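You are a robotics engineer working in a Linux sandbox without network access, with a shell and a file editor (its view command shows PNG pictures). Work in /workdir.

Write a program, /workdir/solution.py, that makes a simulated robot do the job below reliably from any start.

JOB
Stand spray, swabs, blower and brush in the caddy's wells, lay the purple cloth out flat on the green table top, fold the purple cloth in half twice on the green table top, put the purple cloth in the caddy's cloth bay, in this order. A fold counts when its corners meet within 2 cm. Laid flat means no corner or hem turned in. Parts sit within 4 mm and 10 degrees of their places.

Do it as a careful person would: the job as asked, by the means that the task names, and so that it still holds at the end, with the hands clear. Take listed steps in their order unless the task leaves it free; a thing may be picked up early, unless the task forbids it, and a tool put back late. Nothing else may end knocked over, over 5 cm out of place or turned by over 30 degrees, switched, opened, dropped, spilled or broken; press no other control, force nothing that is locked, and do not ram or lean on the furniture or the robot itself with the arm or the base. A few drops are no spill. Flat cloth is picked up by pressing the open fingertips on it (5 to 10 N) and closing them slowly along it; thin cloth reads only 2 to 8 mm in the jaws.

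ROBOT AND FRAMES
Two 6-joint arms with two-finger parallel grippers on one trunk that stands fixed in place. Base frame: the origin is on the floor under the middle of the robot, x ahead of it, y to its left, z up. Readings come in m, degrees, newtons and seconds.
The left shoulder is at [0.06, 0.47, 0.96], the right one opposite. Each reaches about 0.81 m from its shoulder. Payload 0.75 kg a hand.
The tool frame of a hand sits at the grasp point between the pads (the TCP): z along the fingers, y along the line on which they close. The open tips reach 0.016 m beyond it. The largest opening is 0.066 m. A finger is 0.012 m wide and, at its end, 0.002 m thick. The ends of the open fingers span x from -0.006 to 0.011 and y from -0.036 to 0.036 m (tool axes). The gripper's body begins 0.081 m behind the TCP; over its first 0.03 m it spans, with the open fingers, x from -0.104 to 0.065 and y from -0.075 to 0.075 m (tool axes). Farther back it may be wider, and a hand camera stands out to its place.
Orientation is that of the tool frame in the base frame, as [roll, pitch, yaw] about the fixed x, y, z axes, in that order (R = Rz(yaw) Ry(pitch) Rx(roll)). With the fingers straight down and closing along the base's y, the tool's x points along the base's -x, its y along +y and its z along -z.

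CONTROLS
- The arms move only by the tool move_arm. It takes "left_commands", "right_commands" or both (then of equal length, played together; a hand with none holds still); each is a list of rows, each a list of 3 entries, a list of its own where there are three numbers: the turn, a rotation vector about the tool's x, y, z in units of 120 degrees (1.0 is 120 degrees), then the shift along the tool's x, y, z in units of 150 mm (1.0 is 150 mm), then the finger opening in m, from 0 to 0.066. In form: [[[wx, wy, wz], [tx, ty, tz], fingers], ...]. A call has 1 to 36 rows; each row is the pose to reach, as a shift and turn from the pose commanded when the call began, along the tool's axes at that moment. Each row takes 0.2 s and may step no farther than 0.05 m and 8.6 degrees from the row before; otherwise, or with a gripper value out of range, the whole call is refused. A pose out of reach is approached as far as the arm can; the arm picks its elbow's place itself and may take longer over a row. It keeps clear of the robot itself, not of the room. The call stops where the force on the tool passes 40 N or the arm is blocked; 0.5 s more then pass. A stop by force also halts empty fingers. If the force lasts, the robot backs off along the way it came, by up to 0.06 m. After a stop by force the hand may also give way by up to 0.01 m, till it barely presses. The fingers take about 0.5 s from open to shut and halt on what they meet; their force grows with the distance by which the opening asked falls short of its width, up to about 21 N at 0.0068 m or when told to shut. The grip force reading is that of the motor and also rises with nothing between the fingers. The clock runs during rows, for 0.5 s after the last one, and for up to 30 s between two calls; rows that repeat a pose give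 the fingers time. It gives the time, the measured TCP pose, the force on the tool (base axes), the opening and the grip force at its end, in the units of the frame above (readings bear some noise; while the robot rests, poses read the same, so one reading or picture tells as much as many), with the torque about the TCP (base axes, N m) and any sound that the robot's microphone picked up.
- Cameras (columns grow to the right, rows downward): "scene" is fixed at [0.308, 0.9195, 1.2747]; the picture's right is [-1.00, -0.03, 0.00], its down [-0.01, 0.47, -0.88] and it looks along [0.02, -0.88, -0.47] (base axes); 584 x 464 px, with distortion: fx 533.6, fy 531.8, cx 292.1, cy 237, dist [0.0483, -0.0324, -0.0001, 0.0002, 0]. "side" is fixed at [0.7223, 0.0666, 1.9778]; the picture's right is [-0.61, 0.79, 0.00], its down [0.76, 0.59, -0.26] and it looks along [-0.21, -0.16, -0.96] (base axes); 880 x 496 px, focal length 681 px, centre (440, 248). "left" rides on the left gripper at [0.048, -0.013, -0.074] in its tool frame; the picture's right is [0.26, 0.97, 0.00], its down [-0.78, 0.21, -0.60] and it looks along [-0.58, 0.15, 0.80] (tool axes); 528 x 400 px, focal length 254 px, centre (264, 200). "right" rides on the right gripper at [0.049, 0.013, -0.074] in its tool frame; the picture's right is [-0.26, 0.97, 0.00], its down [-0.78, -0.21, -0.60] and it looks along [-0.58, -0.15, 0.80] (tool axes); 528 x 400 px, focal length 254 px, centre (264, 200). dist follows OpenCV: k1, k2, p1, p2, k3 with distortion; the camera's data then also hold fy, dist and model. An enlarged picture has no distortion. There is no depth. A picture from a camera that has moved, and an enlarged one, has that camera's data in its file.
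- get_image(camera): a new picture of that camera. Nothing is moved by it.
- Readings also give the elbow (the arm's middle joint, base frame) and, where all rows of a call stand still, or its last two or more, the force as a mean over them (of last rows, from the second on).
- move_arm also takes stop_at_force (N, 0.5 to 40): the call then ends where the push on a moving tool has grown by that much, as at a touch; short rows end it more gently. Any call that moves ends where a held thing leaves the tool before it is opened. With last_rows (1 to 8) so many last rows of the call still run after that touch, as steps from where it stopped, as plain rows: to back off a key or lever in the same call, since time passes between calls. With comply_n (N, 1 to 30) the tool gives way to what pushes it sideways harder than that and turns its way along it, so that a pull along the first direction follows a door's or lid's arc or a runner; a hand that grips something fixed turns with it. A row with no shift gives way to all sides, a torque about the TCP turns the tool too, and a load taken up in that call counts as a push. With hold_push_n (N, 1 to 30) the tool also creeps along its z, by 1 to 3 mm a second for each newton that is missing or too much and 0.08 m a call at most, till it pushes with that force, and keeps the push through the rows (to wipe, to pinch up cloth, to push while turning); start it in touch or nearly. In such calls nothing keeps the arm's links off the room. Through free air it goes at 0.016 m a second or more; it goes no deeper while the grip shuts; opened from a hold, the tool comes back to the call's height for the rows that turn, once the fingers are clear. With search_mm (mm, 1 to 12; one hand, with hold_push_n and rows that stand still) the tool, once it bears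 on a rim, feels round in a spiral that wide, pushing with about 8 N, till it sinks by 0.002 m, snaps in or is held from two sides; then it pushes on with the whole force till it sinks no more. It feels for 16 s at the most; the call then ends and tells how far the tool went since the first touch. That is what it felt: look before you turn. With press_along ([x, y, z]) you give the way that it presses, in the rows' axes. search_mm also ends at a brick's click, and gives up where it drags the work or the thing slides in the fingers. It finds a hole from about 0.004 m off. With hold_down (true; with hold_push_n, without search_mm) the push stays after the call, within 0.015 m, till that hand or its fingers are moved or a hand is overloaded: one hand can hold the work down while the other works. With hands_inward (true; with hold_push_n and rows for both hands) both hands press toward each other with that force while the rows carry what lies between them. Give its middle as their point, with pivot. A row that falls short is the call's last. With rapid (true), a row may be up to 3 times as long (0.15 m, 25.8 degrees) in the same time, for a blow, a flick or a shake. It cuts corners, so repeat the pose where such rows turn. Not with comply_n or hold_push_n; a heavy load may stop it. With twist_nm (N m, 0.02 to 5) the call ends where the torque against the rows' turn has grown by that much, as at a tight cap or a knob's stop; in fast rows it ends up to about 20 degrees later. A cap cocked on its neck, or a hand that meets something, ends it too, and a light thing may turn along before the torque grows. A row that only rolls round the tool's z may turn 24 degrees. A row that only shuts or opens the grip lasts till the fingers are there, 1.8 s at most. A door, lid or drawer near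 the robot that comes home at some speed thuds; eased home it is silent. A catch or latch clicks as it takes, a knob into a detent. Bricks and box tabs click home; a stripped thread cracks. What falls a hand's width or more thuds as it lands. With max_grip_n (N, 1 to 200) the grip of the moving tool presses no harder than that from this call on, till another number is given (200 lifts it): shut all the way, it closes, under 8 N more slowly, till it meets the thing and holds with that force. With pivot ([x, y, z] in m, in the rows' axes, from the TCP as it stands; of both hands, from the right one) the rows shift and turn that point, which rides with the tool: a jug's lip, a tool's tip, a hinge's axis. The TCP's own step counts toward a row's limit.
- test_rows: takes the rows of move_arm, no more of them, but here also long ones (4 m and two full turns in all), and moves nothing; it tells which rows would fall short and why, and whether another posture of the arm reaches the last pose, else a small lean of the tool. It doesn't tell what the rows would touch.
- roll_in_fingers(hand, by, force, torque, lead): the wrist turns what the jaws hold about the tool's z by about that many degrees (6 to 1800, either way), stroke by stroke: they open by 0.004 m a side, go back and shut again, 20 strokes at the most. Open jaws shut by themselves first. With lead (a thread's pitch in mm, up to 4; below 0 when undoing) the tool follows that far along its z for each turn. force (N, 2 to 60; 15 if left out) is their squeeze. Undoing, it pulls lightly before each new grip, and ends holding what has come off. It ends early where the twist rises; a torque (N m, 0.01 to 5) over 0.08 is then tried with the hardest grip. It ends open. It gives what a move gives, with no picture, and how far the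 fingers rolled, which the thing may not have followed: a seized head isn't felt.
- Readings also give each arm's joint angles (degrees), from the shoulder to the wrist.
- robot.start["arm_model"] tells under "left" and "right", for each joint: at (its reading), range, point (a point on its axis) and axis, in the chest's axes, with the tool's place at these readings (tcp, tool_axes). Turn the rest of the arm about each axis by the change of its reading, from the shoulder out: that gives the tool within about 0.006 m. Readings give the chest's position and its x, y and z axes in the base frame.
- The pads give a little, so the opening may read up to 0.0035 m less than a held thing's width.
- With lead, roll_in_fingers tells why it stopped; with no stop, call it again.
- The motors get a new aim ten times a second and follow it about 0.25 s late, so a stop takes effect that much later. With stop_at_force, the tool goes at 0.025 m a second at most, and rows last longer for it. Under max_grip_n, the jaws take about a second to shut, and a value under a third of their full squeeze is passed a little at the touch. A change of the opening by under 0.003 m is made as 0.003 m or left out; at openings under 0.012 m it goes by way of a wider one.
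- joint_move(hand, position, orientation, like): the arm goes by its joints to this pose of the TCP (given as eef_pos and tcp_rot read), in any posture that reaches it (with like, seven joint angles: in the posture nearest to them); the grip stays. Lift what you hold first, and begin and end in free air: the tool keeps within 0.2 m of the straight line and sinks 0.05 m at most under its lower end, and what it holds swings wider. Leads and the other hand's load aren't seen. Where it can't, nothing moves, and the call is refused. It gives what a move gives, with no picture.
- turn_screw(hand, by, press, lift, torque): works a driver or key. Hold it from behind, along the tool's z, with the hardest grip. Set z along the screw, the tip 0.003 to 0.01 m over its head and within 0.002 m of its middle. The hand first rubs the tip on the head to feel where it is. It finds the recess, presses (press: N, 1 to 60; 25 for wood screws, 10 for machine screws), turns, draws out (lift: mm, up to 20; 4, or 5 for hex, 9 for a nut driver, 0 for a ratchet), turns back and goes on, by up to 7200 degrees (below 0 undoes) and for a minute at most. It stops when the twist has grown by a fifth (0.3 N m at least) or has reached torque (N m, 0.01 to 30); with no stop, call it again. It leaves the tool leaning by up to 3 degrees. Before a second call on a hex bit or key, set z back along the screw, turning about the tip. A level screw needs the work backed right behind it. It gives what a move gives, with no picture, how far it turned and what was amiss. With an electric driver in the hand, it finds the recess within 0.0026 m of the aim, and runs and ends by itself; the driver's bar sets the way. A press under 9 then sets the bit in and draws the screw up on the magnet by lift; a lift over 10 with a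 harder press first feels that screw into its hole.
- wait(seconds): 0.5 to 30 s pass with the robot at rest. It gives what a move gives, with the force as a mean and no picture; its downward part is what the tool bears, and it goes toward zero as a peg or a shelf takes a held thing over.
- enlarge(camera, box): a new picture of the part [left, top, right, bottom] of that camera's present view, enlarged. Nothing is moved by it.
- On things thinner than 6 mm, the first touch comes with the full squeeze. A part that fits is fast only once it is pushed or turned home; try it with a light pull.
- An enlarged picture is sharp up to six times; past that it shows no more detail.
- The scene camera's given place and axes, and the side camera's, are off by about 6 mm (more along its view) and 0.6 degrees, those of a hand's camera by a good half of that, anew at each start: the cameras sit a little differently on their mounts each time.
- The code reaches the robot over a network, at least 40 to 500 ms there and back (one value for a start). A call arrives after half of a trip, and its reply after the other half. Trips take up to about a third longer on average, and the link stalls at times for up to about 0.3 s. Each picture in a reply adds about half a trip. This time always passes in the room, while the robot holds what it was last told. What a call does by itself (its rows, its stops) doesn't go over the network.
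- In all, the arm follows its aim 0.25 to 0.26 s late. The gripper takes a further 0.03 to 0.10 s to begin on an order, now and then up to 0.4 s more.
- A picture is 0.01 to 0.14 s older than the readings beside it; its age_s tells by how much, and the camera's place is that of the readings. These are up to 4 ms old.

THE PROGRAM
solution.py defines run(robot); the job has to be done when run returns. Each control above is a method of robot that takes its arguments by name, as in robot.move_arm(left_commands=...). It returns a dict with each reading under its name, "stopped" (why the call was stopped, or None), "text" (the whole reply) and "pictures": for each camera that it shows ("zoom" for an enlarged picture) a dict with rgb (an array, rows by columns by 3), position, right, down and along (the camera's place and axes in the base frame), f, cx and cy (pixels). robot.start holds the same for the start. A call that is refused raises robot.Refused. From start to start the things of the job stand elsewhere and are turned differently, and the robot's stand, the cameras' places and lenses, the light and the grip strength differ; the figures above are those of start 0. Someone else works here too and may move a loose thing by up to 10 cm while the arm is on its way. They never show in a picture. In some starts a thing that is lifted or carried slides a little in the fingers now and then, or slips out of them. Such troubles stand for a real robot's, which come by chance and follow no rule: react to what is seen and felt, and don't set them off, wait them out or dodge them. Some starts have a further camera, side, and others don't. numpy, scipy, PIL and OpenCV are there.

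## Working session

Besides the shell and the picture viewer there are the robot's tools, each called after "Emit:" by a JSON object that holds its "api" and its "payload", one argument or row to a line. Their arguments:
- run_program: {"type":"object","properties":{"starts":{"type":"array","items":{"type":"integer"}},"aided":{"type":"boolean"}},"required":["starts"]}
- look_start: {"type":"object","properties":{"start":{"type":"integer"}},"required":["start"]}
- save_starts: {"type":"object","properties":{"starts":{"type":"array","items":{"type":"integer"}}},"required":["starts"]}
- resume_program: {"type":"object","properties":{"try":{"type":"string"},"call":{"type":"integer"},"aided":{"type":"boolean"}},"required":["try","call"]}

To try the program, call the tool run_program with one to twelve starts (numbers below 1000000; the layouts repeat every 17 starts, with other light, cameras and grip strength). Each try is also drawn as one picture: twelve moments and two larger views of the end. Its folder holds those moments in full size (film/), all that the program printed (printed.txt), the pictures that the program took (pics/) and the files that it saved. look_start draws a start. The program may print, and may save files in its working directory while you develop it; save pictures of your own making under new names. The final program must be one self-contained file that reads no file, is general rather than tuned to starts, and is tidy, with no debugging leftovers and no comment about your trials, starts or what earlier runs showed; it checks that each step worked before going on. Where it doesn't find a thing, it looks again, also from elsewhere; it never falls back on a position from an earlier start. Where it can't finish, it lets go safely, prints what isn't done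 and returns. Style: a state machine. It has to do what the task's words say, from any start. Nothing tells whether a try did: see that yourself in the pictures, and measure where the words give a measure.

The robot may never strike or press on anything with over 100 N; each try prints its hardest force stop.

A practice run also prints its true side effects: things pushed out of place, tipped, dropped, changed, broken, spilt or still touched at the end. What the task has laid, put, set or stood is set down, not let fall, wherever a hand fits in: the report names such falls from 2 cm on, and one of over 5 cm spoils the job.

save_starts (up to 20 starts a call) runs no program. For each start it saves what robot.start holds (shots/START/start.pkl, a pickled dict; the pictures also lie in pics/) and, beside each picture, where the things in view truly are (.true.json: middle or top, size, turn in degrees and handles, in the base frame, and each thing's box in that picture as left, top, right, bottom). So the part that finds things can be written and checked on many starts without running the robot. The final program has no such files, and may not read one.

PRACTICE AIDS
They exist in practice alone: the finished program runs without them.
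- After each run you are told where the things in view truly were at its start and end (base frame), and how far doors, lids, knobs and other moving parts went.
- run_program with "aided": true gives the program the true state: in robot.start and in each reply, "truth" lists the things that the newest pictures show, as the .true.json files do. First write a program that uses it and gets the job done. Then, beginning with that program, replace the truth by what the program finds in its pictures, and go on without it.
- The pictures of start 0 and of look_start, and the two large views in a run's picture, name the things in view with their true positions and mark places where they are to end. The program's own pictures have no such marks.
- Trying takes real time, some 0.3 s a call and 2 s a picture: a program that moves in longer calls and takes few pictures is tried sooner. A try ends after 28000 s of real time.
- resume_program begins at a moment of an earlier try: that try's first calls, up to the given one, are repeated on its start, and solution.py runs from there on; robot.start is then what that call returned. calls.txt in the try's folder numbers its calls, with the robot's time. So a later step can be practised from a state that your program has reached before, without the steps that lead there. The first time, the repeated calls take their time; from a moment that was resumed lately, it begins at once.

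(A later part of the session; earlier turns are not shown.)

View /workdir/dev/m.png

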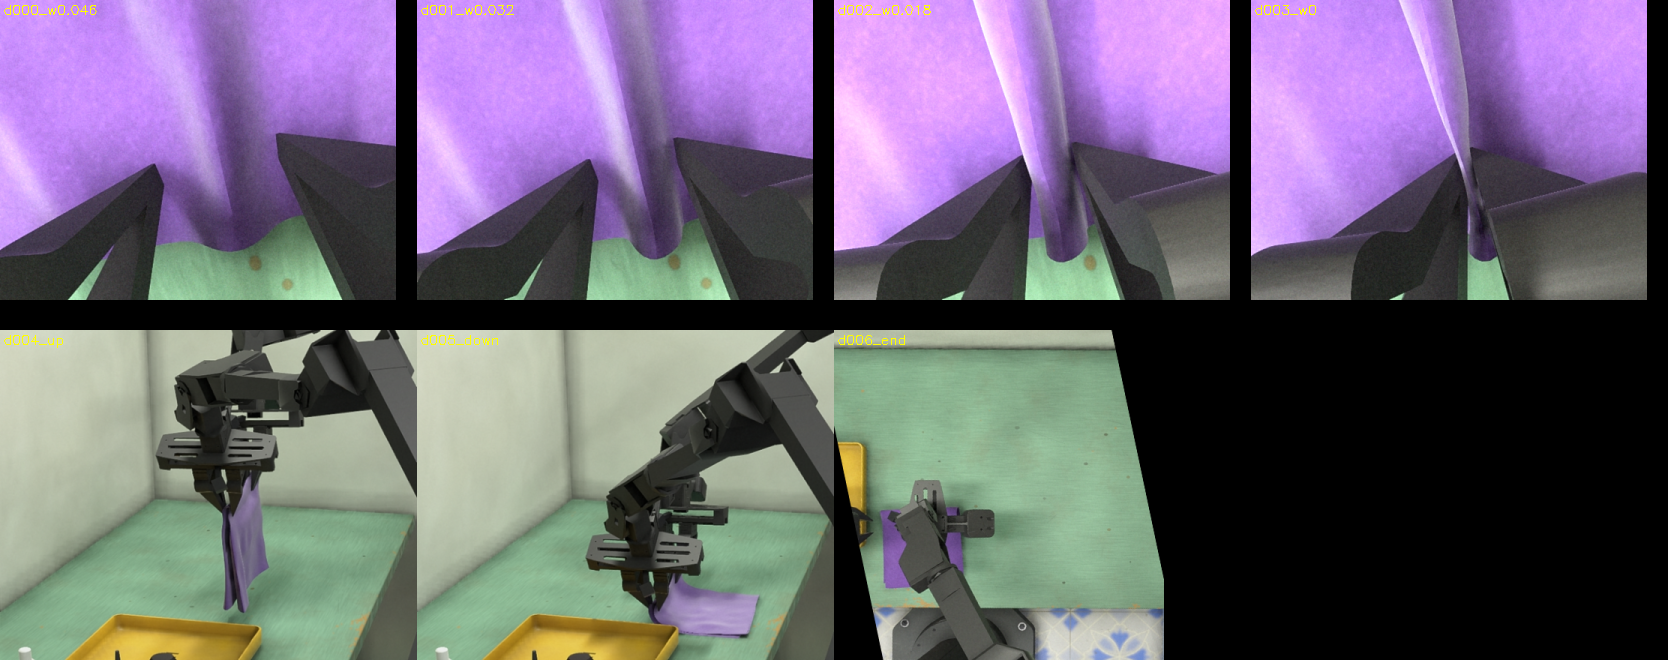

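```bash
cd /workdir && wc -l src/*.py && cat src/a_core.py
```

```text
   439 src/a_core.py
   230 src/b_caddy.py
   276 src/b_things.py
   193 src/c_survey.py
   360 src/d_stock.py
   128 src/dev.py
   245 src/e_clothsight.py
   409 src/f_cloth.py
   227 src/g_spread.py
   199 src/h_fold.py
   197 src/z_job.py
  2903 total
"""Stands four things in a caddy's wells, then spreads a cloth, folds it twice and puts it in the caddy's bay.

The hands' cameras do the seeing. Pictures of the caddy first tell how far off the arms' readings are;
after that, places are in the base frame, in metres and degrees. The class Job is the state machine.
"""
import collections
import contextlib
import copy
import functools
import itertools
import re

import cv2
import numpy as np
from scipy import ndimage
from scipy.optimize import least_squares, minimize
from scipy.spatial.transform import Rotation

UP = np.array([0.0, 0.0, 1.0])
FINGERS_DOWN = np.diag([-1.0, 1.0, -1.0])
OPEN = 0.066
TIP = np.array([0.003, 0.0, 0.016])     # midway between the fingertips, tool frame
HANDS = ("left", "right")


class Trouble(Exception):
    """A step did not work."""


class GiveUp(Exception):
    """The job cannot be finished."""


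# ------------------------------------------------------------------ geometry

def unit(v):
    v = np.asarray(v, float)
    return v / max(np.linalg.norm(v), 1e-12)


def norm(v):
    return float(np.linalg.norm(v))


def at(xy, z):
    return np.array([xy[0], xy[1], z], float)


def heading(v):
    return float(np.degrees(np.arctan2(v[1], v[0])))


def direction(degrees):
    return np.array([np.cos(np.radians(degrees)), np.sin(np.radians(degrees))])


def wrap(degrees, period=360.0):
    return (degrees + period / 2) % period - period / 2


def turn(rotvec):
    return cv2.Rodrigues(np.asarray(rotvec, float).reshape(3))[0]


def rotvec_of(matrix):
    return Rotation.from_matrix(matrix).as_rotvec()


def swing(a, b):
    """The least turn that takes direction a to direction b."""
    return turn(unit(np.cross(a, b)) * np.arccos(np.clip(unit(a) @ unit(b), -1, 1)))


def spin(degrees):
    return turn(UP * np.radians(degrees))


def hand_axes(yaw, lean=0.0, toward=None):
    """Fingers down, the camera facing `yaw`; then the fingers lean by `lean` toward a heading."""
    way = direction(yaw if toward is None else toward)
    return turn(np.radians(lean) * np.array([way[1], -way[0], 0.0])) @ spin(yaw) @ FINGERS_DOWN


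def lean_and_yaw(axes):
    """Splits a hand's orientation into its lean (a level rotation vector) and its yaw."""
    lean = unit(np.cross(-UP, axes[:, 2])) * np.arccos(np.clip(-axes[2, 2], -1, 1))
    return lean, heading((turn(-lean) @ axes @ FINGERS_DOWN)[:, 0])


def steeper(axes, most):
    """The axes, leaning by no more than so many degrees."""
    lean, yaw = lean_and_yaw(axes)
    return turn(unit(lean) * min(norm(lean), np.radians(most))) @ hand_axes(yaw)


class Pose:
    def __init__(self, p, R):
        self.p, self.R = np.array(p, float), np.array(R, float)

    def __matmul__(self, other):
        return Pose(self.p + self.R @ other.p, self.R @ other.R)

    def inverse(self):
        return Pose(-self.R.T @ self.p, self.R.T)

    def point(self, local):
        return self.p + np.asarray(local) @ self.R.T

    def local(self, point):
        return (np.asarray(point) - self.p) @ self.R

    def shifted(self, by):
        return Pose(self.p + by, self.R)

    @property
    def tip(self):
        return self.point(TIP)


def tip_pose(tip, axes):
    return Pose(np.asarray(tip) - axes @ TIP, axes)


class View:
    """A picture with the pose of the camera that took it."""

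    def __init__(self, picture):
        self.rgb = np.asarray(picture["rgb"])
        u, _, v = np.linalg.svd(np.array([picture[k] for k in ("right", "down", "along")], float).T)
        self.pose = Pose(picture["position"], u @ v)
        self.f = float(picture["f"])
        self.centre = np.array([picture["cx"], picture["cy"]]) - 0.5
        self.hidden = np.zeros(self.rgb.shape[:2], bool)
        self.paints = None

    def placed(self, pose):
        other = copy.copy(self)
        other.pose = pose
        return other

    def nudged(self, x):
        return self.placed(Pose(self.pose.p + x[:3], turn(x[3:6]) @ self.pose.R))

    def project(self, points):
        d = self.pose.local(points)
        return self.centre + self.f * d[..., :2] / np.maximum(d[..., 2:], 1e-3)

    def rays(self, pixels):
        d = (np.asarray(pixels, float) - self.centre) / self.f
        return np.concatenate([d, np.ones(d.shape[:-1] + (1,))], -1) @ self.pose.R.T

    def on_plane(self, pixels, z):
        d = self.rays(pixels)
        return self.pose.p + d * (z - self.pose.p[2]) / np.minimum(d[..., 2:], -1e-3)

    def sample(self, image, points, outside=0.0):
        q = np.clip(self.project(points), -1e4, 1e4).astype(np.float32)
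        return cv2.remap(np.asarray(image, np.float32), q[..., 0], q[..., 1], cv2.INTER_LINEAR,
                         borderValue=outside)


def shares(rgb, blur=0.8):
    """The red, green and blue share of every pixel, and its brightness."""
    f = cv2.GaussianBlur(rgb.astype(np.float32), (0, 0), blur)
    total = f.sum(2) + 9
    return (f[..., 0] + 3) / total, (f[..., 1] + 3) / total, (f[..., 2] + 3) / total, f.max(2)


def is_green(rgb):
    r, g, b, _ = shares(rgb)
    return (g - r > 0.035) & (g - b > 0.015)


def is_yellow(rgb):
    r, g, b, _ = shares(rgb)
    return (r - b > 0.16) & (g > 0.6 * r) & (r > g) & (g - b > 0.1)


class Probes:
    """Short lines in a picture, across the points of a model's outline."""

    def __init__(self, view, points, tangents, inward, reach):
        self.q = view.project(points)
        self.t = view.project(points + 1e-4 * tangents) - self.q
        self.t /= np.maximum(np.linalg.norm(self.t, axis=1, keepdims=True), 1e-9)
        n = np.c_[-self.t[:, 1], self.t[:, 0]]
        self.normals = n * np.sign(((view.project(points + 1e-4 * inward) - self.q) * n).sum(1))[:, None]
        self.s = np.arange(-reach - 2, reach + 2.01, 0.5)
        self.free = self.read(np.float32(view.hidden), 0, 1).max(1) == 0

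    def read(self, image, aside=0, outside=0, way=cv2.INTER_LINEAR):
        where = (self.q + aside * self.t)[:, None] + self.s[:, None] * self.normals[:, None]
        where = np.clip(where, -1e4, 1e4).astype(np.float32)
        return cv2.remap(image, where[..., 0], where[..., 1], way, borderValue=outside)

    def slope(self, image):
        """How the image rises inward along each line, per pixel."""
        profile = sum(self.read(image, aside) for aside in (-1, 0, 1)) / 3
        return 2 * ndimage.gaussian_filter1d(profile, 1.4, axis=1, order=1)

    def edges(self, strength, least, weight=1.0):
        """Which lines have a peak of strength, and the pixels of these peaks."""
        k, i = np.arange(len(self.q)), np.clip(3 + (strength * weight)[:, 3:-3].argmax(1), 4, len(self.s) - 5)
        a, b, c = strength[k, i - 1], strength[k, i], strength[k, i + 1]
        offset = self.s[i] + 0.5 * np.clip(0.5 * (a - c) / np.minimum(a - 2 * b + c, -1e-6), -1, 1)
        return self.free & (b > least) & (b >= a) & (b >= c), self.q + offset[:, None] * self.normals


# ------------------------------------------------------------------ the arms

class Arm:
    """Kinematics of one arm, with the errors of its joints and of its camera's mount."""

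    LENGTH, HAND = 0.601, 0.2
    # one sigma of: six joint offsets, the give of four joints under weight, camera shift and turn
    SPREAD = np.r_[[0.025] * 6, 0.003, 0.005, 0.012, 0.012, [0.004] * 3, [0.006] * 3]

    def __init__(self, name, start):
        model = start["arm_model"][name]
        self.name = name
        self.moving = [i for i, (low, high) in enumerate(model["range"]) if high > low]
        chest = Pose(start["chest position"], np.eye(3))
        self.axes = np.array([unit(model["axis"][i]) for i in self.moving])
        self.points = chest.point([model["point"][i] for i in self.moving])
        self.rest = np.radians(model["at"])[self.moving]
        self.limits = np.radians(model["range"])[self.moving]
        u, _, v = np.linalg.svd(np.array(model["tool_axes"]).T)
        self.tool = Pose(chest.point(model["tcp"]), u @ v)
        self.shoulder = self.points[1]
        self.errors = np.zeros(len(self.SPREAD))
        self.note(start)
        self.aim = self.read
        self.pressed = False    # after pressing, the command lies some way beyond the aim
        self.opening = OPEN
        self.mount = self.read.inverse() @ View(start["pictures"][name]).pose

    def note(self, reply):
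        self.q = np.radians(reply[self.name + "_joint angles"])[self.moving]
        self.read = Pose(reply[self.name + "_eef_pos"],
                         Rotation.from_euler("xyz", reply[self.name + "_tcp_rot"], degrees=True).as_matrix())
        self.width = reply[self.name + "_gripper_width"]
        self.squeeze = reply[self.name + "_finger_force"]
        self.force = np.array(reply[self.name + "_ft_force"])

    def chain(self, q):
        """The joints' axes and points and the tool's pose at these angles."""
        R, t, axes, points = np.eye(3), np.zeros(3), [], []
        for axis, point, angle in zip(self.axes, self.points, q - self.rest):
            axes.append(R @ axis)
            points.append(R @ point + t)
            step = turn(axis * angle)
            t, R = t + R @ (point - step @ point), R @ step
        return np.array(axes), np.array(points), Pose(t, R) @ self.tool

    def weight_torques(self, q):
        axes, points, tool = self.chain(q)
        masses = [(0.8, (points[1] + points[2]) / 2, 1), (0.7, (points[2] + points[4]) / 2, 2),
                  (0.8, tool.point([0, 0, -0.12]), 4)]
        return np.array([sum(-9.81 * m * ((c[1] - p[1]) * a[0] - (c[0] - p[0]) * a[1])
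                             for m, c, last in masses if j <= last)
                         for j, (a, p) in enumerate(zip(axes, points)) if 1 <= j <= 4])

    def joint_errors(self, q, errors):
        return errors[:6] + np.r_[0, errors[6:10] * self.weight_torques(q), 0]

    def correction(self, q, errors=None):
        """The motion that takes the tool from where it is read to where it is."""
        errors = self.errors if errors is None else errors
        return self.chain(q + self.joint_errors(q, errors))[2] @ self.chain(q)[2].inverse()

    def camera(self, q, read_camera, errors=None):
        errors = self.errors if errors is None else errors
        return self.correction(q, errors) @ read_camera @ Pose(errors[10:13], turn(errors[13:16]))

    @property
    def pose(self):
        return self.correction(self.q) @ self.read

    def bearing(self, point):
        return heading(np.asarray(point)[:2] - self.shoulder[:2])

    def solve(self, pose, seed=None):
        """The joint readings at which the tool truly has this pose, or None."""
        if seed is None:
            q = self.rest.copy()
            q[0] += np.radians(wrap(self.bearing(pose.p) - self.bearing(self.tool.p))) * self.axes[0, 2]
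            yaw = wrap(lean_and_yaw(pose.R)[1] - self.bearing(pose.p))
            q[5] = np.radians(yaw) * np.sign(self.axes[5, 2])
        else:
            q = seed + self.joint_errors(seed, self.errors)
        for _ in range(40):
            axes, points, tool = self.chain(q)
            miss = np.r_[pose.p - tool.p, 0.2 * rotvec_of(pose.R @ tool.R.T)]
            if norm(miss) < 2e-5:
                return q - self.joint_errors(q, self.errors)
            jacobian = np.c_[np.cross(axes, tool.p - points), 0.2 * axes].T
            step = np.linalg.solve(jacobian.T @ jacobian + 2e-5 * np.eye(6), jacobian.T @ miss)
            q = q + step * min(1.0, 0.4 / norm(step))
        return None

    def spans(self, pose):
        return norm(pose.point([0, 0, -self.HAND]) - self.shoulder) <= self.LENGTH

    def posture(self, pose, margin):
        """The joint readings for a pose if they keep so many degrees from their stops, else None."""
        q = self.solve(pose) if self.spans(pose) else None
        slack = np.radians(margin)
        return q if q is not None and np.all((q > self.limits[:, 0] + slack) & (q < self.limits[:, 1] - slack)) else None

    def between(self, a, b, share):
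        """The pose part of the way from a to b; the wrist never turns through its stops."""
        (lean_a, yaw_a), (lean_b, yaw_b) = lean_and_yaw(a.R), lean_and_yaw(b.R)
        yaw_a = self.bearing(a.p) + wrap(yaw_a - self.bearing(a.p))
        yaw_b = self.bearing(b.p) + wrap(yaw_b - self.bearing(b.p))
        R = turn(lean_a + share * (lean_b - lean_a)) @ spin(yaw_a + share * (yaw_b - yaw_a)) @ FINGERS_DOWN
        return self.drawn_in(tip_pose(a.tip + share * (b.tip - a.tip), R))

    def drawn_in(self, pose):
        """The pose, or the nearest one at the same height that the arm is long enough for."""
        wrist = pose.point([0, 0, -self.HAND]) - self.shoulder
        spare = np.sqrt(max(self.LENGTH ** 2 - wrist[2] ** 2, 0.01)) - norm(wrist[:2])
        return pose.shifted(at(min(spare, 0) * unit(wrist[:2]), 0))

    def steps_needed(self, a, b, step, degrees):
        marks = [self.between(a, b, s).R for s in np.linspace(0, 1, 5)]
        angle = 4 * max(np.degrees(norm(rotvec_of(m.T @ n))) for m, n in zip(marks, marks[1:]))
        return int(np.ceil(max(norm(b.p - a.p) / step, angle / degrees, 1e-6)))


class Rig:
    """Moves the hands and takes pictures, in true coordinates."""

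    def __init__(self, robot):
        self.robot, self.start = robot, robot.start
        self.arms = {name: Arm(name, robot.start) for name in HANDS}
        self.reply = robot.start

    def note(self, reply):
        self.reply = reply
        for arm in self.arms.values():
            arm.note(reply)
        return reply

    def send(self, rows, **options):
        """One call. rows: for each hand a list of (pose as read, finger opening). Returns why it stopped, if it did."""
        commands = {}
        for name, line in rows.items():
            aim = self.arms[name].aim
            commands[name + "_commands"] = [
                [(np.degrees(rotvec_of(aim.R.T @ pose.R)) / 120).tolist(), (aim.local(pose.p) / 0.15).tolist(),
                 float(np.clip(opening, 0, OPEN))] for pose, opening in line]
        try:
            reply = self.note(self.robot.move_arm(**commands, **options))
        except self.robot.Refused as refusal:
            raise Trouble(f"a move was refused ({refusal})")
        stopped = reply["stopped"]
        for name, line in rows.items():
            arm = self.arms[name]
            arm.aim, arm.opening = line[-1]
            arm.pressed |= "hold_push_n" in options
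            if not stopped and not arm.pressed and norm(arm.read.p - arm.aim.p) > 0.045:
                stopped = f"the {name} hand fell short"
                DEV.show("   !! short", arm.read.p, arm.aim.p, reply["text"][:300])  # DEV
        for name in rows if stopped else ():
            self.arms[name].aim = self.arms[name].read
        return stopped

    def follow(self, paths, step=0.04, openings=None, rest=0, **options):
        """Takes the hands through their waypoints together. Returns why it stopped, if it did."""
        pace = 3 if options.get("rapid") else 1
        here = {name: self.aimed(name) for name in paths}
        seeds = {name: self.arms[name].q for name in paths}
        marks = [{name: self.arms[name].aim for name in paths}]
        for leg in zip(*paths.values()):
            goals = dict(zip(paths, leg))
            count = max(self.arms[n].steps_needed(here[n], goals[n], step, 7.5 * pace) for n in paths)
            for i in range(1, count + 1):
                for name in paths:
                    arm = self.arms[name]
                    seeds[name] = arm.solve(arm.between(here[name], goals[name], i / count), seeds[name])
                    if seeds[name] is None or abs(seeds[name][5]) > arm.limits[5, 1]:
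                        raise Trouble(f"the {name} hand's way leads out of its reach")
                poses = {name: self.arms[name].chain(seeds[name])[2] for name in paths}
                marks += self.short_steps(marks[-1], poses, pace)
            here = goals
        marks = marks[1:] + marks[-1:] * rest
        for first in range(0, len(marks), 36):
            stopped = self.send({name: [(mark[name], (openings or {}).get(name, self.arms[name].opening))
                                        for mark in marks[first:first + 36]] for name in paths}, **options)
            if stopped:
                return stopped
        for arm in map(self.arms.get, paths):
            if arm.pressed:
                arm.aim, arm.pressed = arm.read, False
        return None

    @staticmethod
    def short_steps(a, b, pace):
        """Rows from the poses a to the poses b, none longer than a row may be."""
        turns = {name: rotvec_of(b[name].R @ a[name].R.T) for name in a}
        count = 1 + int(max(max(norm(b[n].p - a[n].p) / 0.049, norm(turns[n]) / 0.148) for n in a) / pace)
        return [{name: Pose(a[name].p + share * (b[name].p - a[name].p), turn(share * turns[name]) @ a[name].R)
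                 for name in a} for share in np.arange(1, count + 1) / count]

    def aimed(self, name):
        arm = self.arms[name]
        return arm.correction(arm.q) @ arm.aim

    def go(self, name, *poses, opening=None, **options):
        return self.follow({name: poses}, openings=None if opening is None else {name: opening}, **options)

    def settle(self, name, pose, within=0.002, tries=3):
        """Corrects the hand until it rests at the pose."""
        arm = self.arms[name]
        for _ in range(tries):
            if norm(arm.pose.tip - pose.tip) < within and norm(rotvec_of(arm.pose.R.T @ pose.R)) < 0.012:
                break
            arm.aim = arm.read
            self.go(name, pose)

    def set_fingers(self, openings, rows=1, **options):
        """Moves only the fingers, evenly over so many rows."""
        lines = {}
        for name, opening in openings.items():
            arm = self.arms[name]
            lines[name] = [(arm.aim, w) for w in np.linspace(arm.opening, opening, rows + 1)[1:]]
        return self.send(lines, **options)

    def look(self, camera, box=None):
        if box is None:
            view = View(self.robot.get_image(camera=camera)["pictures"][camera])
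        else:
            view = View(self.robot.enlarge(camera=camera, box=[int(v) for v in box])["pictures"]["zoom"])
        if camera in self.arms:
            arm = self.arms[camera]
            view.arm, view.q, view.read, view.width = arm, arm.q, view.pose, arm.width
            view.pose = arm.camera(arm.q, view.read)
            view.hand = view.pose @ (arm.mount @ Pose(arm.errors[10:13], turn(arm.errors[13:16]))).inverse()
        return view
```

```bash
cd /workdir && cat src/f_cloth.py
```

```text
# ------------------------------------------------------------------ handling the cloth

class ClothHands:
    """What the hands can do with cloth: look at it, pinch, drag, smooth and carry it."""

    GAP = 0.04      # the opening with which cloth is pinched
    PUSH = 8        # how hard the fingertips press on it
    LEANS = (0, 10, -10, 20, -20, 30, -30, 37, 43)
    WAYS = np.array([unit(at(direction(a), z)) for a in range(0, 360, 15) for z in (-0.7, 0.0, 0.7)])

    def __init__(self, site):
        self.site, self.rig, self.arms = site, site.rig, site.arms
        self.seen = None        # the cloth's footprint at the last scan
        self.middle = None      # where it should be now

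    # ---- looking

    def overhead(self, hand, target, aside, height):
        """A pose from which the hand's camera looks down on the target between the open fingers."""
        arm = self.arms[hand]
        line = arm.mount.R @ unit([0, 0.2, 1])
        for h, ahead in itertools.product(np.arange(height, 0.2, -0.04), (0, 0.04, 0.08)):
            eye = at(target + aside * h + (ahead, 0), TABLE_Z + h)
            for yaw in (150, 120, 90, -90, -120, -150, 0):
                R = hand_axes(arm.bearing(eye) + yaw)
                R = swing(R @ line, at(target, TABLE_Z) - eye) @ R
                pose = Pose(eye - R @ arm.mount.p, R)
                if self.site.allows(hand, pose):
                    return pose
        return None

    def locate(self, hand):
        """A rough footprint from one picture: from over the cloth's last place, else from anywhere."""
        table = self.site.table
        centre = (table.low + table.high) / 2
        places = [centre + (0, dy) for dy in (-0.14, -0.32, 0.05, 0.25)]
        for place in places if self.middle is None else [self.middle] + places:
            for _ in range(3):
                pose = self.overhead(hand, place, np.array([-0.35, 0.0]), 0.5)
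                if pose is None:
                    break
                self.site.travel(hand, pose, opening=OPEN)
                rough = Footprint([self.site.look(hand)], place, 0.42, cell=0.003)
                if not rough.found:
                    break
                if norm(rough.middle - place) < 0.07:
                    return rough
                place = rough.middle
        raise Trouble("the cloth is not to be seen")

    def look_down(self, hand, target, aside, rim):
        """An enlarged picture of a rim of points from over a target, as a list that is empty if there is none."""
        pose = self.overhead(hand, target, aside, np.clip(2.2 * np.linalg.norm(rim - target, axis=1).max(), 0.36, 0.5))
        if pose is None:
            return []
        self.site.travel(hand, pose)
        return [self.site.look(hand, np.c_[rim, np.full(len(rim), CLOTH_Z)])]

    def scan(self, flat=False, hand="right", z=CLOTH_Z):
        """The cloth's footprint, from three sides; and from more if a part of it stayed hidden."""
        self.site.use(hand)
        cloth = self.locate(hand)
        rim = cloth.rim(0.025)
        views = [self.site.look(hand, np.c_[rim, np.full(len(rim), CLOTH_Z)])]
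        for side in (300, 60):
            views += self.look_down(hand, cloth.middle, 0.27 * direction(side) - (0.06, 0), rim)
        for more in (0.03, 0.05, None):
            area = cloth.middle, np.linalg.norm(rim - cloth.middle, axis=1).max() + 0.02
            cloth = Footprint(views, *area, z=z)
            if not cloth.found:
                raise Trouble("the cloth is not to be seen")
            if len(cloth.unseen) < 6 or more is None:
                break
            rim = cloth.rim(more)
            views += self.look_down(hand, (cloth.middle + 2 * cloth.unseen[len(cloth.unseen) // 2]) / 3, np.array([-0.2, 0]), rim)
        if flat or cloth.area > 0.6 * CLOTH_SIDE ** 2:
            cloth = Footprint(cloth.registered_views(), *area, z=z)
        DEV.scanned(self.site, cloth, views)  # DEV
        self.seen, self.middle = cloth, cloth.middle
        return cloth

    def make_sure(self, hand):
        """Checks that as much of the cloth's outline as the hand's camera shows is still where it was."""
        view = self.site.look(hand)
        rims = [np.c_[rim, np.full(len(rim), self.seen.z)] for rim in map(self.seen.rim, (-0.012, 0.014))]
        shown = np.min([view.sample(~view.hidden, rim[None]) for rim in rims], 0) > 0.99
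        inner, outer = (view.sample(purpleness(view), rim[None]) > 0.5 for rim in rims)
        bare = view.sample(is_green(view.rgb), rims[0][None]) > 0.5
        wrong = (shown & (bare & ~inner | outer)).sum()
        DEV.show("      sure", hand, wrong, shown.sum())  # DEV
        if wrong > 4 + 0.3 * shown.sum():
            raise Trouble("the cloth has been moved")

    # ---- poses

    def clear(self, pose, opening):
        """Whether the hand keeps off the caddy and the things, and its body off the table."""
        skin = hand_skin(opening)
        points, body = pose.point(skin), skin[:, 2] < -0.05
        solids = [self.site.caddy, *self.site.things.values()]
        return (points[body, 2].min() > TABLE_Z + 0.012 and all(solid.gap(points[body]) > 0.008 for solid in solids)
                and all(solid.gap(points) > 0.003 for solid in solids))

    def apart(self, *poses):
        """Whether the two hands, in these poses, keep off each other and off each other's forearm."""
        skins = [pose.point(hand_skin(self.GAP)) for pose in poses]
        if ((skins[1] @ self.WAYS.T).min(0) - (skins[0] @ self.WAYS.T).max(0)).max() < 0.012:
            return False
        for arm, pose, skin in zip(self.arms.values(), poses, skins[::-1]):
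            q = arm.solve(pose)
            joints = arm.chain(arm.q if q is None else q)[1]
            if np.linalg.norm(np.linspace(joints[2], joints[4], 12)[:, None] - skin, axis=2).min() < 0.06:
                return False
        return True

    def can_press(self, hand, places, axes, gap=GAP):
        """Whether both fingertips can be pressed on the table at all of these places."""
        poses = [tip_pose(at(place, TABLE_Z + 0.005), axes) for place in places]
        return all(self.site.table.inset(pose.tip + np.outer((-gap, gap), axes[:, 1]) / 2).min() > 0.008
                   and self.clear(pose, gap)
                   and self.site.allows(hand, pose.shifted(-0.013 * UP), pose.shifted(0.04 * UP), opening=gap, margin=1.5)
                   for pose in poses)

    def levels(self, hand, places, yaw, gap=GAP):
        """The axes of this yaw with which the hand can press on the places, the steepest first."""
        return (R for R in (hand_axes(yaw, lean) for lean in self.LEANS) if self.can_press(hand, places, R, gap))

    def level(self, hand, places, *yaws, gap=GAP):
        """The first of the `levels` for any of these yaws, or None."""
        return next((R for yaw in yaws for R in self.levels(hand, places, yaw, gap)), None)

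    def level_like(self, hand, places, axes, gap=GAP):
        """The axes nearest to the given ones with which the hand can press on the places, or None."""
        yaw = lean_and_yaw(axes)[1]
        options = [hand_axes(yaw + by, lean) for by in (-24, -12, 0, 12, 24) for lean in self.LEANS]
        options.sort(key=lambda R: norm(R[:, 2] - axes[:, 2]) ** 2 + 3 * norm(R[:, 1] - axes[:, 1]) ** 2)
        return next((R for R in options if self.can_press(hand, places, R, gap)), None)

    def aloft(self, hand, tip, axes):
        """The pose with the shut fingers at a point, leaning from these axes and raised no more than is needed."""
        arm = self.arms[hand]
        way = at(direction(arm.bearing(tip) - 90), 0)
        leaning = [turn(np.radians(lean) * way) @ axes for lean in sorted(range(-32, 81, 4), key=abs)]
        leaning = [R for R in leaning if R[2, 2] < -0.15]
        poses = (tip_pose(tip + by * UP, R) for by in np.arange(0, 0.06, 0.006) for R in leaning)
        pose = next((pose for pose in poses if arm.spans(pose) and self.clear(pose, 0.0)
                     and self.site.allows(hand, pose, opening=0.0, margin=1.5)), None)
        return pose or arm.drawn_in(tip_pose(tip + max(TABLE_Z + 0.12 - tip[2], 0) * UP, leaning[-1]))

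    def both_aloft(self, tips, axes):
        way = at(direction(heading(tips[1] - tips[0]) - 90), 0)
        for tilt in np.radians(np.arange(0, 41, 5)):
            poses = [self.aloft(hand, tip, turn(side * tilt * way) @ R)
                     for hand, tip, R, side in zip(HANDS, tips, axes, (1, -1))]
            if self.apart(*poses):
                break
        return poses

    def pinches(self, hand, corner, yaw, leeway=90):
        """Ways to pinch a corner with about this yaw or its opposite, the best first: (cost, pose on the table)."""
        options = []
        for d in range(-180, 180, 15):
            x, y = direction(yaw + d), direction(yaw + d + 90)
            place = corner.tip + sum(hem * (0.005 + (self.GAP / 2 + 0.002) * abs(y @ hem) + 0.006 * abs(x @ hem))
                                     for hem in corner.hems)
            wrist = wrap(yaw + d - self.arms[hand].bearing(place))
            if abs(wrap(d, 180)) <= leeway:
                options.append(((wrap(d, 180) / 25) ** 2 + (wrist / 120) ** 2, yaw + d, place))
        for cost, way, place in sorted(options, key=lambda option: option[0]):
            for R in self.levels(hand, [place], way):
                yield cost + (1 - R[2, 2] ** 2) * 2, tip_pose(at(place, TABLE_Z), R)

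    # ---- one hand

    def giving(self, hand):
        """The way in which the arm gives when the table pushes its fingers up. Pressed against it, they do not slide."""
        reach = self.arms[hand].pose.tip - self.arms[hand].shoulder
        return unit(UP + at(unit(reach[:2]), 0) * min(1.25 * -reach[2] / norm(reach[:2]), 0.6))

    def bear(self, hand, rows, push):
        along = -self.giving(hand) @ self.arms[hand].aim.R
        return self.rig.send({hand: rows}, hold_push_n=push, press_along=along.tolist())

    def pressing(self, hand, rows, push):
        """Plays rows of (level shift, opening) while the fingertips press on the table."""
        start = self.arms[hand].aim
        for _ in range(4):
            start = Pose(at(start.p, self.arms[hand].aim.p[2]), start.R)
            stopped = self.bear(hand, [(start.shifted(at(shift, 0)), opening) for shift, opening in rows], push)
            if not stopped:
                return
            # Cloth that shifts under the fingertips can end the call as a lost load would.
            row = re.search(r"row (\d+).*left the tool", stopped)
            if row is None:
                break
            rows = rows[min(int(row[1]), len(rows)) - 1:]
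        raise Trouble(f"the {hand} hand was stopped on the cloth ({stopped})")

    def approach(self, hand, pose, opening):
        """Brings the hand over a pose on the table."""
        if norm(self.rig.aimed(hand).tip - pose.tip - 0.05 * UP) > 0.003 or self.arms[hand].opening != opening:
            self.site.travel(hand, pose.shifted(0.05 * UP), opening=opening, height=TABLE_Z + 0.1)

    def touch(self, hand, pose, opening, push, within=0.004):
        """Comes down on a pose on the table, anew if it would miss it along the jaws, and presses."""
        arm = self.arms[hand]
        self.approach(hand, pose, opening)
        low = pose.shifted((0.003 + 0.008 * norm(pose.R[:2, 2])) * UP + 0.004 * self.giving(hand))
        arm.aim = arm.read
        self.site.move(hand, low, step=0.02)
        for _ in range(3):
            miss = low.tip - arm.pose.tip
            DEV.show("      miss", hand, (miss * 1e3).round(1), "%.3f" % (arm.pose.R[2, 1] - pose.R[2, 1])) if within < .003 else 0  # DEV
            if abs(miss @ pose.R[:, 1]) < within and norm(miss) < 0.005:
                break
            aimed = self.rig.aimed(hand)
            again = tip_pose(aimed.tip + miss, low.R @ arm.pose.R.T @ aimed.R)
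            self.site.move(hand, arm.drawn_in(again.shifted(0.035 * UP)), again, step=0.02)
        self.pressing(hand, [((0, 0), opening)] * 6, push)

    def even_out(self, hand, slope, push):
        """Rocks the pressing hand until the line of its fingertips has this slope, so that both bear alike."""
        arm = self.arms[hand]
        for _ in range(4):
            jaw = arm.pose.R[:, 1]
            if abs(jaw[2] - slope) < 0.004:
                break
            rocked = tip_pose(arm.aim.tip, turn((slope - jaw[2]) * unit(np.cross(jaw, UP))) @ arm.aim.R)
            self.bear(hand, [(rocked, arm.opening)] * 2, push)

    def rise(self, by, *hands):
        ways = {}
        for hand in hands:
            arm = self.arms[hand]
            relieved = self.rig.aimed(hand).shifted((0.02 if arm.pressed else 0.0) * self.giving(hand))
            ways[hand] = [arm.drawn_in(relieved), arm.drawn_in(relieved.shifted(by * UP))]
        self.rig.follow(ways, 0.025)
        for arm in map(self.arms.get, hands):
            arm.aim = arm.read

    def hover(self, *hands):
        """Raises pressing hands until their fingertips are just clear of the cloth."""
        starts = {hand: self.arms[hand].pose.tip for hand in hands}
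        for by in [0.012] + [0.004] * 8:
            low = [hand for hand in hands if self.arms[hand].pose.tip[2] < starts[hand][2] + 0.0015]
            if not low:
                break
            self.rig.follow({hand: [self.rig.aimed(hand).shifted(by * self.giving(hand))] for hand in low})
            DEV.show("      hover", *[((self.arms[hand].pose.tip - starts[hand]) * 1e3).round(1) for hand in hands])  # DEV

    def holds(self, hand):
        return self.arms[hand].opening == 0 and self.arms[hand].width > 0.0012

    def pinch(self, hand, pose, inward, gap=GAP, push=8):
        """Pinches up the cloth at a pose on the table; if that fails, a little farther in."""
        for deeper in (0.0, 0.004, 0.012):
            self.touch(hand, pose.shifted(at(deeper * inward, 0)), gap, push)
            self.pressing(hand, [((0, 0), opening) for opening in np.linspace(gap, 0, round(gap / 0.013) + 1)[1:]], push)
            self.rise(0.02, hand)
            DEV.show("   pinch", hand, pose.tip[:2].round(3), "yaw %.0f lean %.0f" % (lean_and_yaw(pose.R)[1], np.degrees(norm(lean_and_yaw(pose.R)[0]))), self.arms[hand].width)  # DEV
            if self.holds(hand):
                return
        raise Trouble(f"the {hand} hand got no hold of the cloth")

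    def unpinch(self, hand):
        """Lets go while pressing, which spreads the pleat again. A jaw on the robot's side stays in place."""
        jaw = self.arms[hand].pose.R[:2, 1]
        away = jaw * np.clip(2 * jaw[0], -1, 1)
        self.pressing(hand, [((0, 0), 0.0)] * 6, 6)
        self.pressing(hand, [(away * w / 2, w) for w in (0.014, 0.024, 0.034, 0.044, 0.044)], 6)

    def release(self, *hands):
        """Opens shut fingers just a little, so that they push no cloth aside, and raises them."""
        shut = [hand for hand in hands if self.arms[hand].opening < 0.02]
        if shut:
            self.rig.set_fingers(dict.fromkeys(shut, 0.02), rows=2)
        self.rise(0.08, *hands)

    def pressable(self, places, yaws, gap):
        """A hand that can press on these places, and its axes; the right one if it can."""
        for hand in HANDS[::-1]:
            ordered = sorted(yaws, key=lambda yaw: abs(wrap(yaw - self.arms[hand].bearing(places[0]))))
            R = self.level(hand, places, *ordered, gap=gap)
            if R is not None:
                return hand, R
        return None

    def slide(self, hand, by):
        """Slides the cloth on which the hand presses, and lifts the hand."""
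        arm = self.arms[hand]
        goal = arm.pose.tip[:2] + by
        for _ in range(2):
            rest = goal - arm.pose.tip[:2]
            count = min(int(norm(rest) / 0.012) + 1, 36)
            if norm(rest) > 0.004:
                self.pressing(hand, [(rest * (i + 1) / count, arm.opening) for i in range(count)], 3)
        self.rise(0.04, hand)

    def drag(self, start, by):
        """Presses on a spot of the cloth and slides it over the table, as far as one hand gets."""
        for share in (1, 0.7, 0.4):
            found = self.pressable([start, start + share * by], range(0, 360, 30), self.GAP)
            if found:
                self.site.use(found[0])
                self.touch(found[0], tip_pose(at(start, TABLE_Z), found[1]), self.GAP, 3)
                self.slide(found[0], share * by)
                self.middle = self.middle + share * by
                return
        raise Trouble("no hand gets to that part of the cloth")

    def smooth(self, place, outward):
        """One fingertip pins the cloth at a place while the other sweeps outward just over it. Returns whether it could."""
        for way in heading(outward) + np.array([0, 20, -20, 40, -40]):
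            out = direction(way)
            found = self.pressable([place + OPEN / 2 * out], (way + 90, way - 90), OPEN)
            if found and self.can_press(found[0], [place], found[1], 0.0):
                hand, R = found[0], turn(np.radians(3) * np.cross(at(out, 0), UP)) @ found[1]
                self.site.use(hand)
                self.touch(hand, tip_pose(at(place, TABLE_Z), R), 0.0, 4)
                self.pressing(hand, [(out * w / 2, w) for w in np.r_[np.linspace(0, OPEN, 9)[1:], OPEN]], 4)
                self.rise(0.04, hand)
                return True
        return False

    # ---- both hands

    def together(self, pairs, step=0.03, **options):
        """Takes both hands, with the cloth, through pairs of poses."""
        stopped = self.rig.follow({hand: [pair[i] for pair in pairs] for i, hand in enumerate(HANDS)}, step, **options)
        if stopped or not all(map(self.holds, HANDS)):
            raise Trouble(f"the cloth was not carried to the end ({stopped or 'it slipped out'})")

    def stroke(self, pins, start, end):
        """One hand pins the cloth at the first of some places that will do; the other strokes it taut toward an end.

        Returns whether the hands could get there.
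        """
        way = heading(end - start)
        for (holder, stroker), pin in itertools.product((HANDS, HANDS[::-1]), pins):
            bearing = self.arms[holder].bearing(pin)
            held = [tip_pose(at(pin, TABLE_Z), R) for by in (0, -30, 30) for R in self.levels(holder, [pin], bearing + by, 0.0)]
            yaws = sorted(way + np.array([90, -90, 60, -60, 120, -120]), key=lambda yaw: abs(wrap(yaw - self.arms[stroker].bearing(end))) > 120)
            strokes = (tip_pose(at(start, TABLE_Z), R) for yaw in yaws for R in self.levels(stroker, [start, end], yaw, 0.0))
            for b, a in itertools.product(strokes if held else (), held):
                if all(self.apart(*(a, b.shifted(by * UP))[::1 if holder == "left" else -1]) for by in (0, 0.05, 0.1)):
                    self.make_way() if holder == "left" else self.site.use(holder)
                    self.touch(holder, a, 0.0, self.PUSH)
                    self.touch(stroker, b, 0.0, 3)
                    count = int(norm(end - start) / 0.01) + 1
                    self.pressing(stroker, [((end - start) * (i + 1) / count, 0.0) for i in range(count)], 3)
                    self.rise(0.05, *HANDS)
                    return True
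        return False

    def make_way(self):
        """Takes the right hand to where it waits for the left one to take hold."""
        tip = at((self.site.table.low[0] + 0.13, self.site.caddy.pose.p[1] - 0.55), TABLE_Z + 0.25)
        self.site.travel("right", self.aloft("right", tip, hand_axes(0)))

    def part(self):
        """Takes the hands a little way from each other, and up."""
        away = at(unit((self.arms["left"].pose.tip - self.arms["right"].pose.tip)[:2]), 0)
        self.rig.follow({hand: [self.arms[hand].drawn_in(self.rig.aimed(hand).shifted(by * away + 0.02 * UP))]
                         for hand, by in zip(HANDS, (0.02, -0.07))}, 0.02)

    def gather(self, width):
        """Narrows both pressing hands to a width, and presses anew whenever that is cut short."""
        for _ in range(4):
            rows = round((max(arm.opening for arm in self.arms.values()) - width) / 0.007)
            if rows < 1 or not self.rig.set_fingers(dict.fromkeys(HANDS, width), rows=rows):
                return
            DEV.show("        cut short at", [a.width for a in self.arms.values()], [a.force for a in self.arms.values()])  # DEV
            for hand, arm in self.arms.items():
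                self.pressing(hand, [((0, 0), max(arm.width, width))] * 6, self.PUSH)

    def pinch_ridge(self, poses, gap, within=0.002):
        """Both hands pinch at once, which raises a straight ridge between them. They shut just clear of the table."""
        self.make_way()
        self.approach("left", poses[0], gap)
        self.make_sure("left")
        for hand, pose in zip(HANDS, poses):
            self.touch(hand, pose, gap, self.PUSH, within)
            self.even_out(hand, pose.R[2, 1], self.PUSH)
        DEV.show("   ridge", *[(((a.pose.tip - p.tip) * 1e3).round(1), "yaw %.0f lean %.0f slope %.3f" % (lean_and_yaw(p.R)[1], np.degrees(norm(lean_and_yaw(p.R)[0])), a.pose.R[2, 1]), a.force) for a, p in zip(self.arms.values(), poses)])  # DEV
        self.gather(0.015)
        DEV.snap("ridge")  # DEV
        self.hover(*HANDS)
        DEV.show("        ", *[(((a.pose.tip - p.tip) * 1e3).round(1), a.width, a.force) for a, p in zip(self.arms.values(), poses)])  # DEV
        self.rig.set_fingers(dict.fromkeys(HANDS, 0.0), rows=2)
        DEV.show("        ", *[(((a.pose.tip - p.tip) * 1e3).round(1), a.width, a.force) for a, p in zip(self.arms.values(), poses)]); DEV.snap("ridge")  # DEV
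        self.rise(0.02, *HANDS)
        if not all(map(self.holds, HANDS)):
            raise Trouble("a hand got no hold of the cloth")

    def span(self):
        return norm(self.arms["left"].pose.tip - self.arms["right"].pose.tip)

    def stretch(self):
        """Draws the right hand away from the left until the cloth between them is taut. Returns their distance."""
        arm = self.arms["right"]
        for _ in range(7):
            was, away = self.span(), unit(arm.pose.tip - self.arms["left"].pose.tip)
            self.rig.send({"right": [(arm.aim, 0.0)] * 14}, hold_push_n=2, press_along=(away @ arm.aim.R).tolist())
            if self.span() < was + 0.02:
                break
        DEV.show("   stretch %.3f %.3f" % (was, self.span()))  # DEV
        for arm in self.arms.values():
            arm.aim = arm.read
        return self.span()
```

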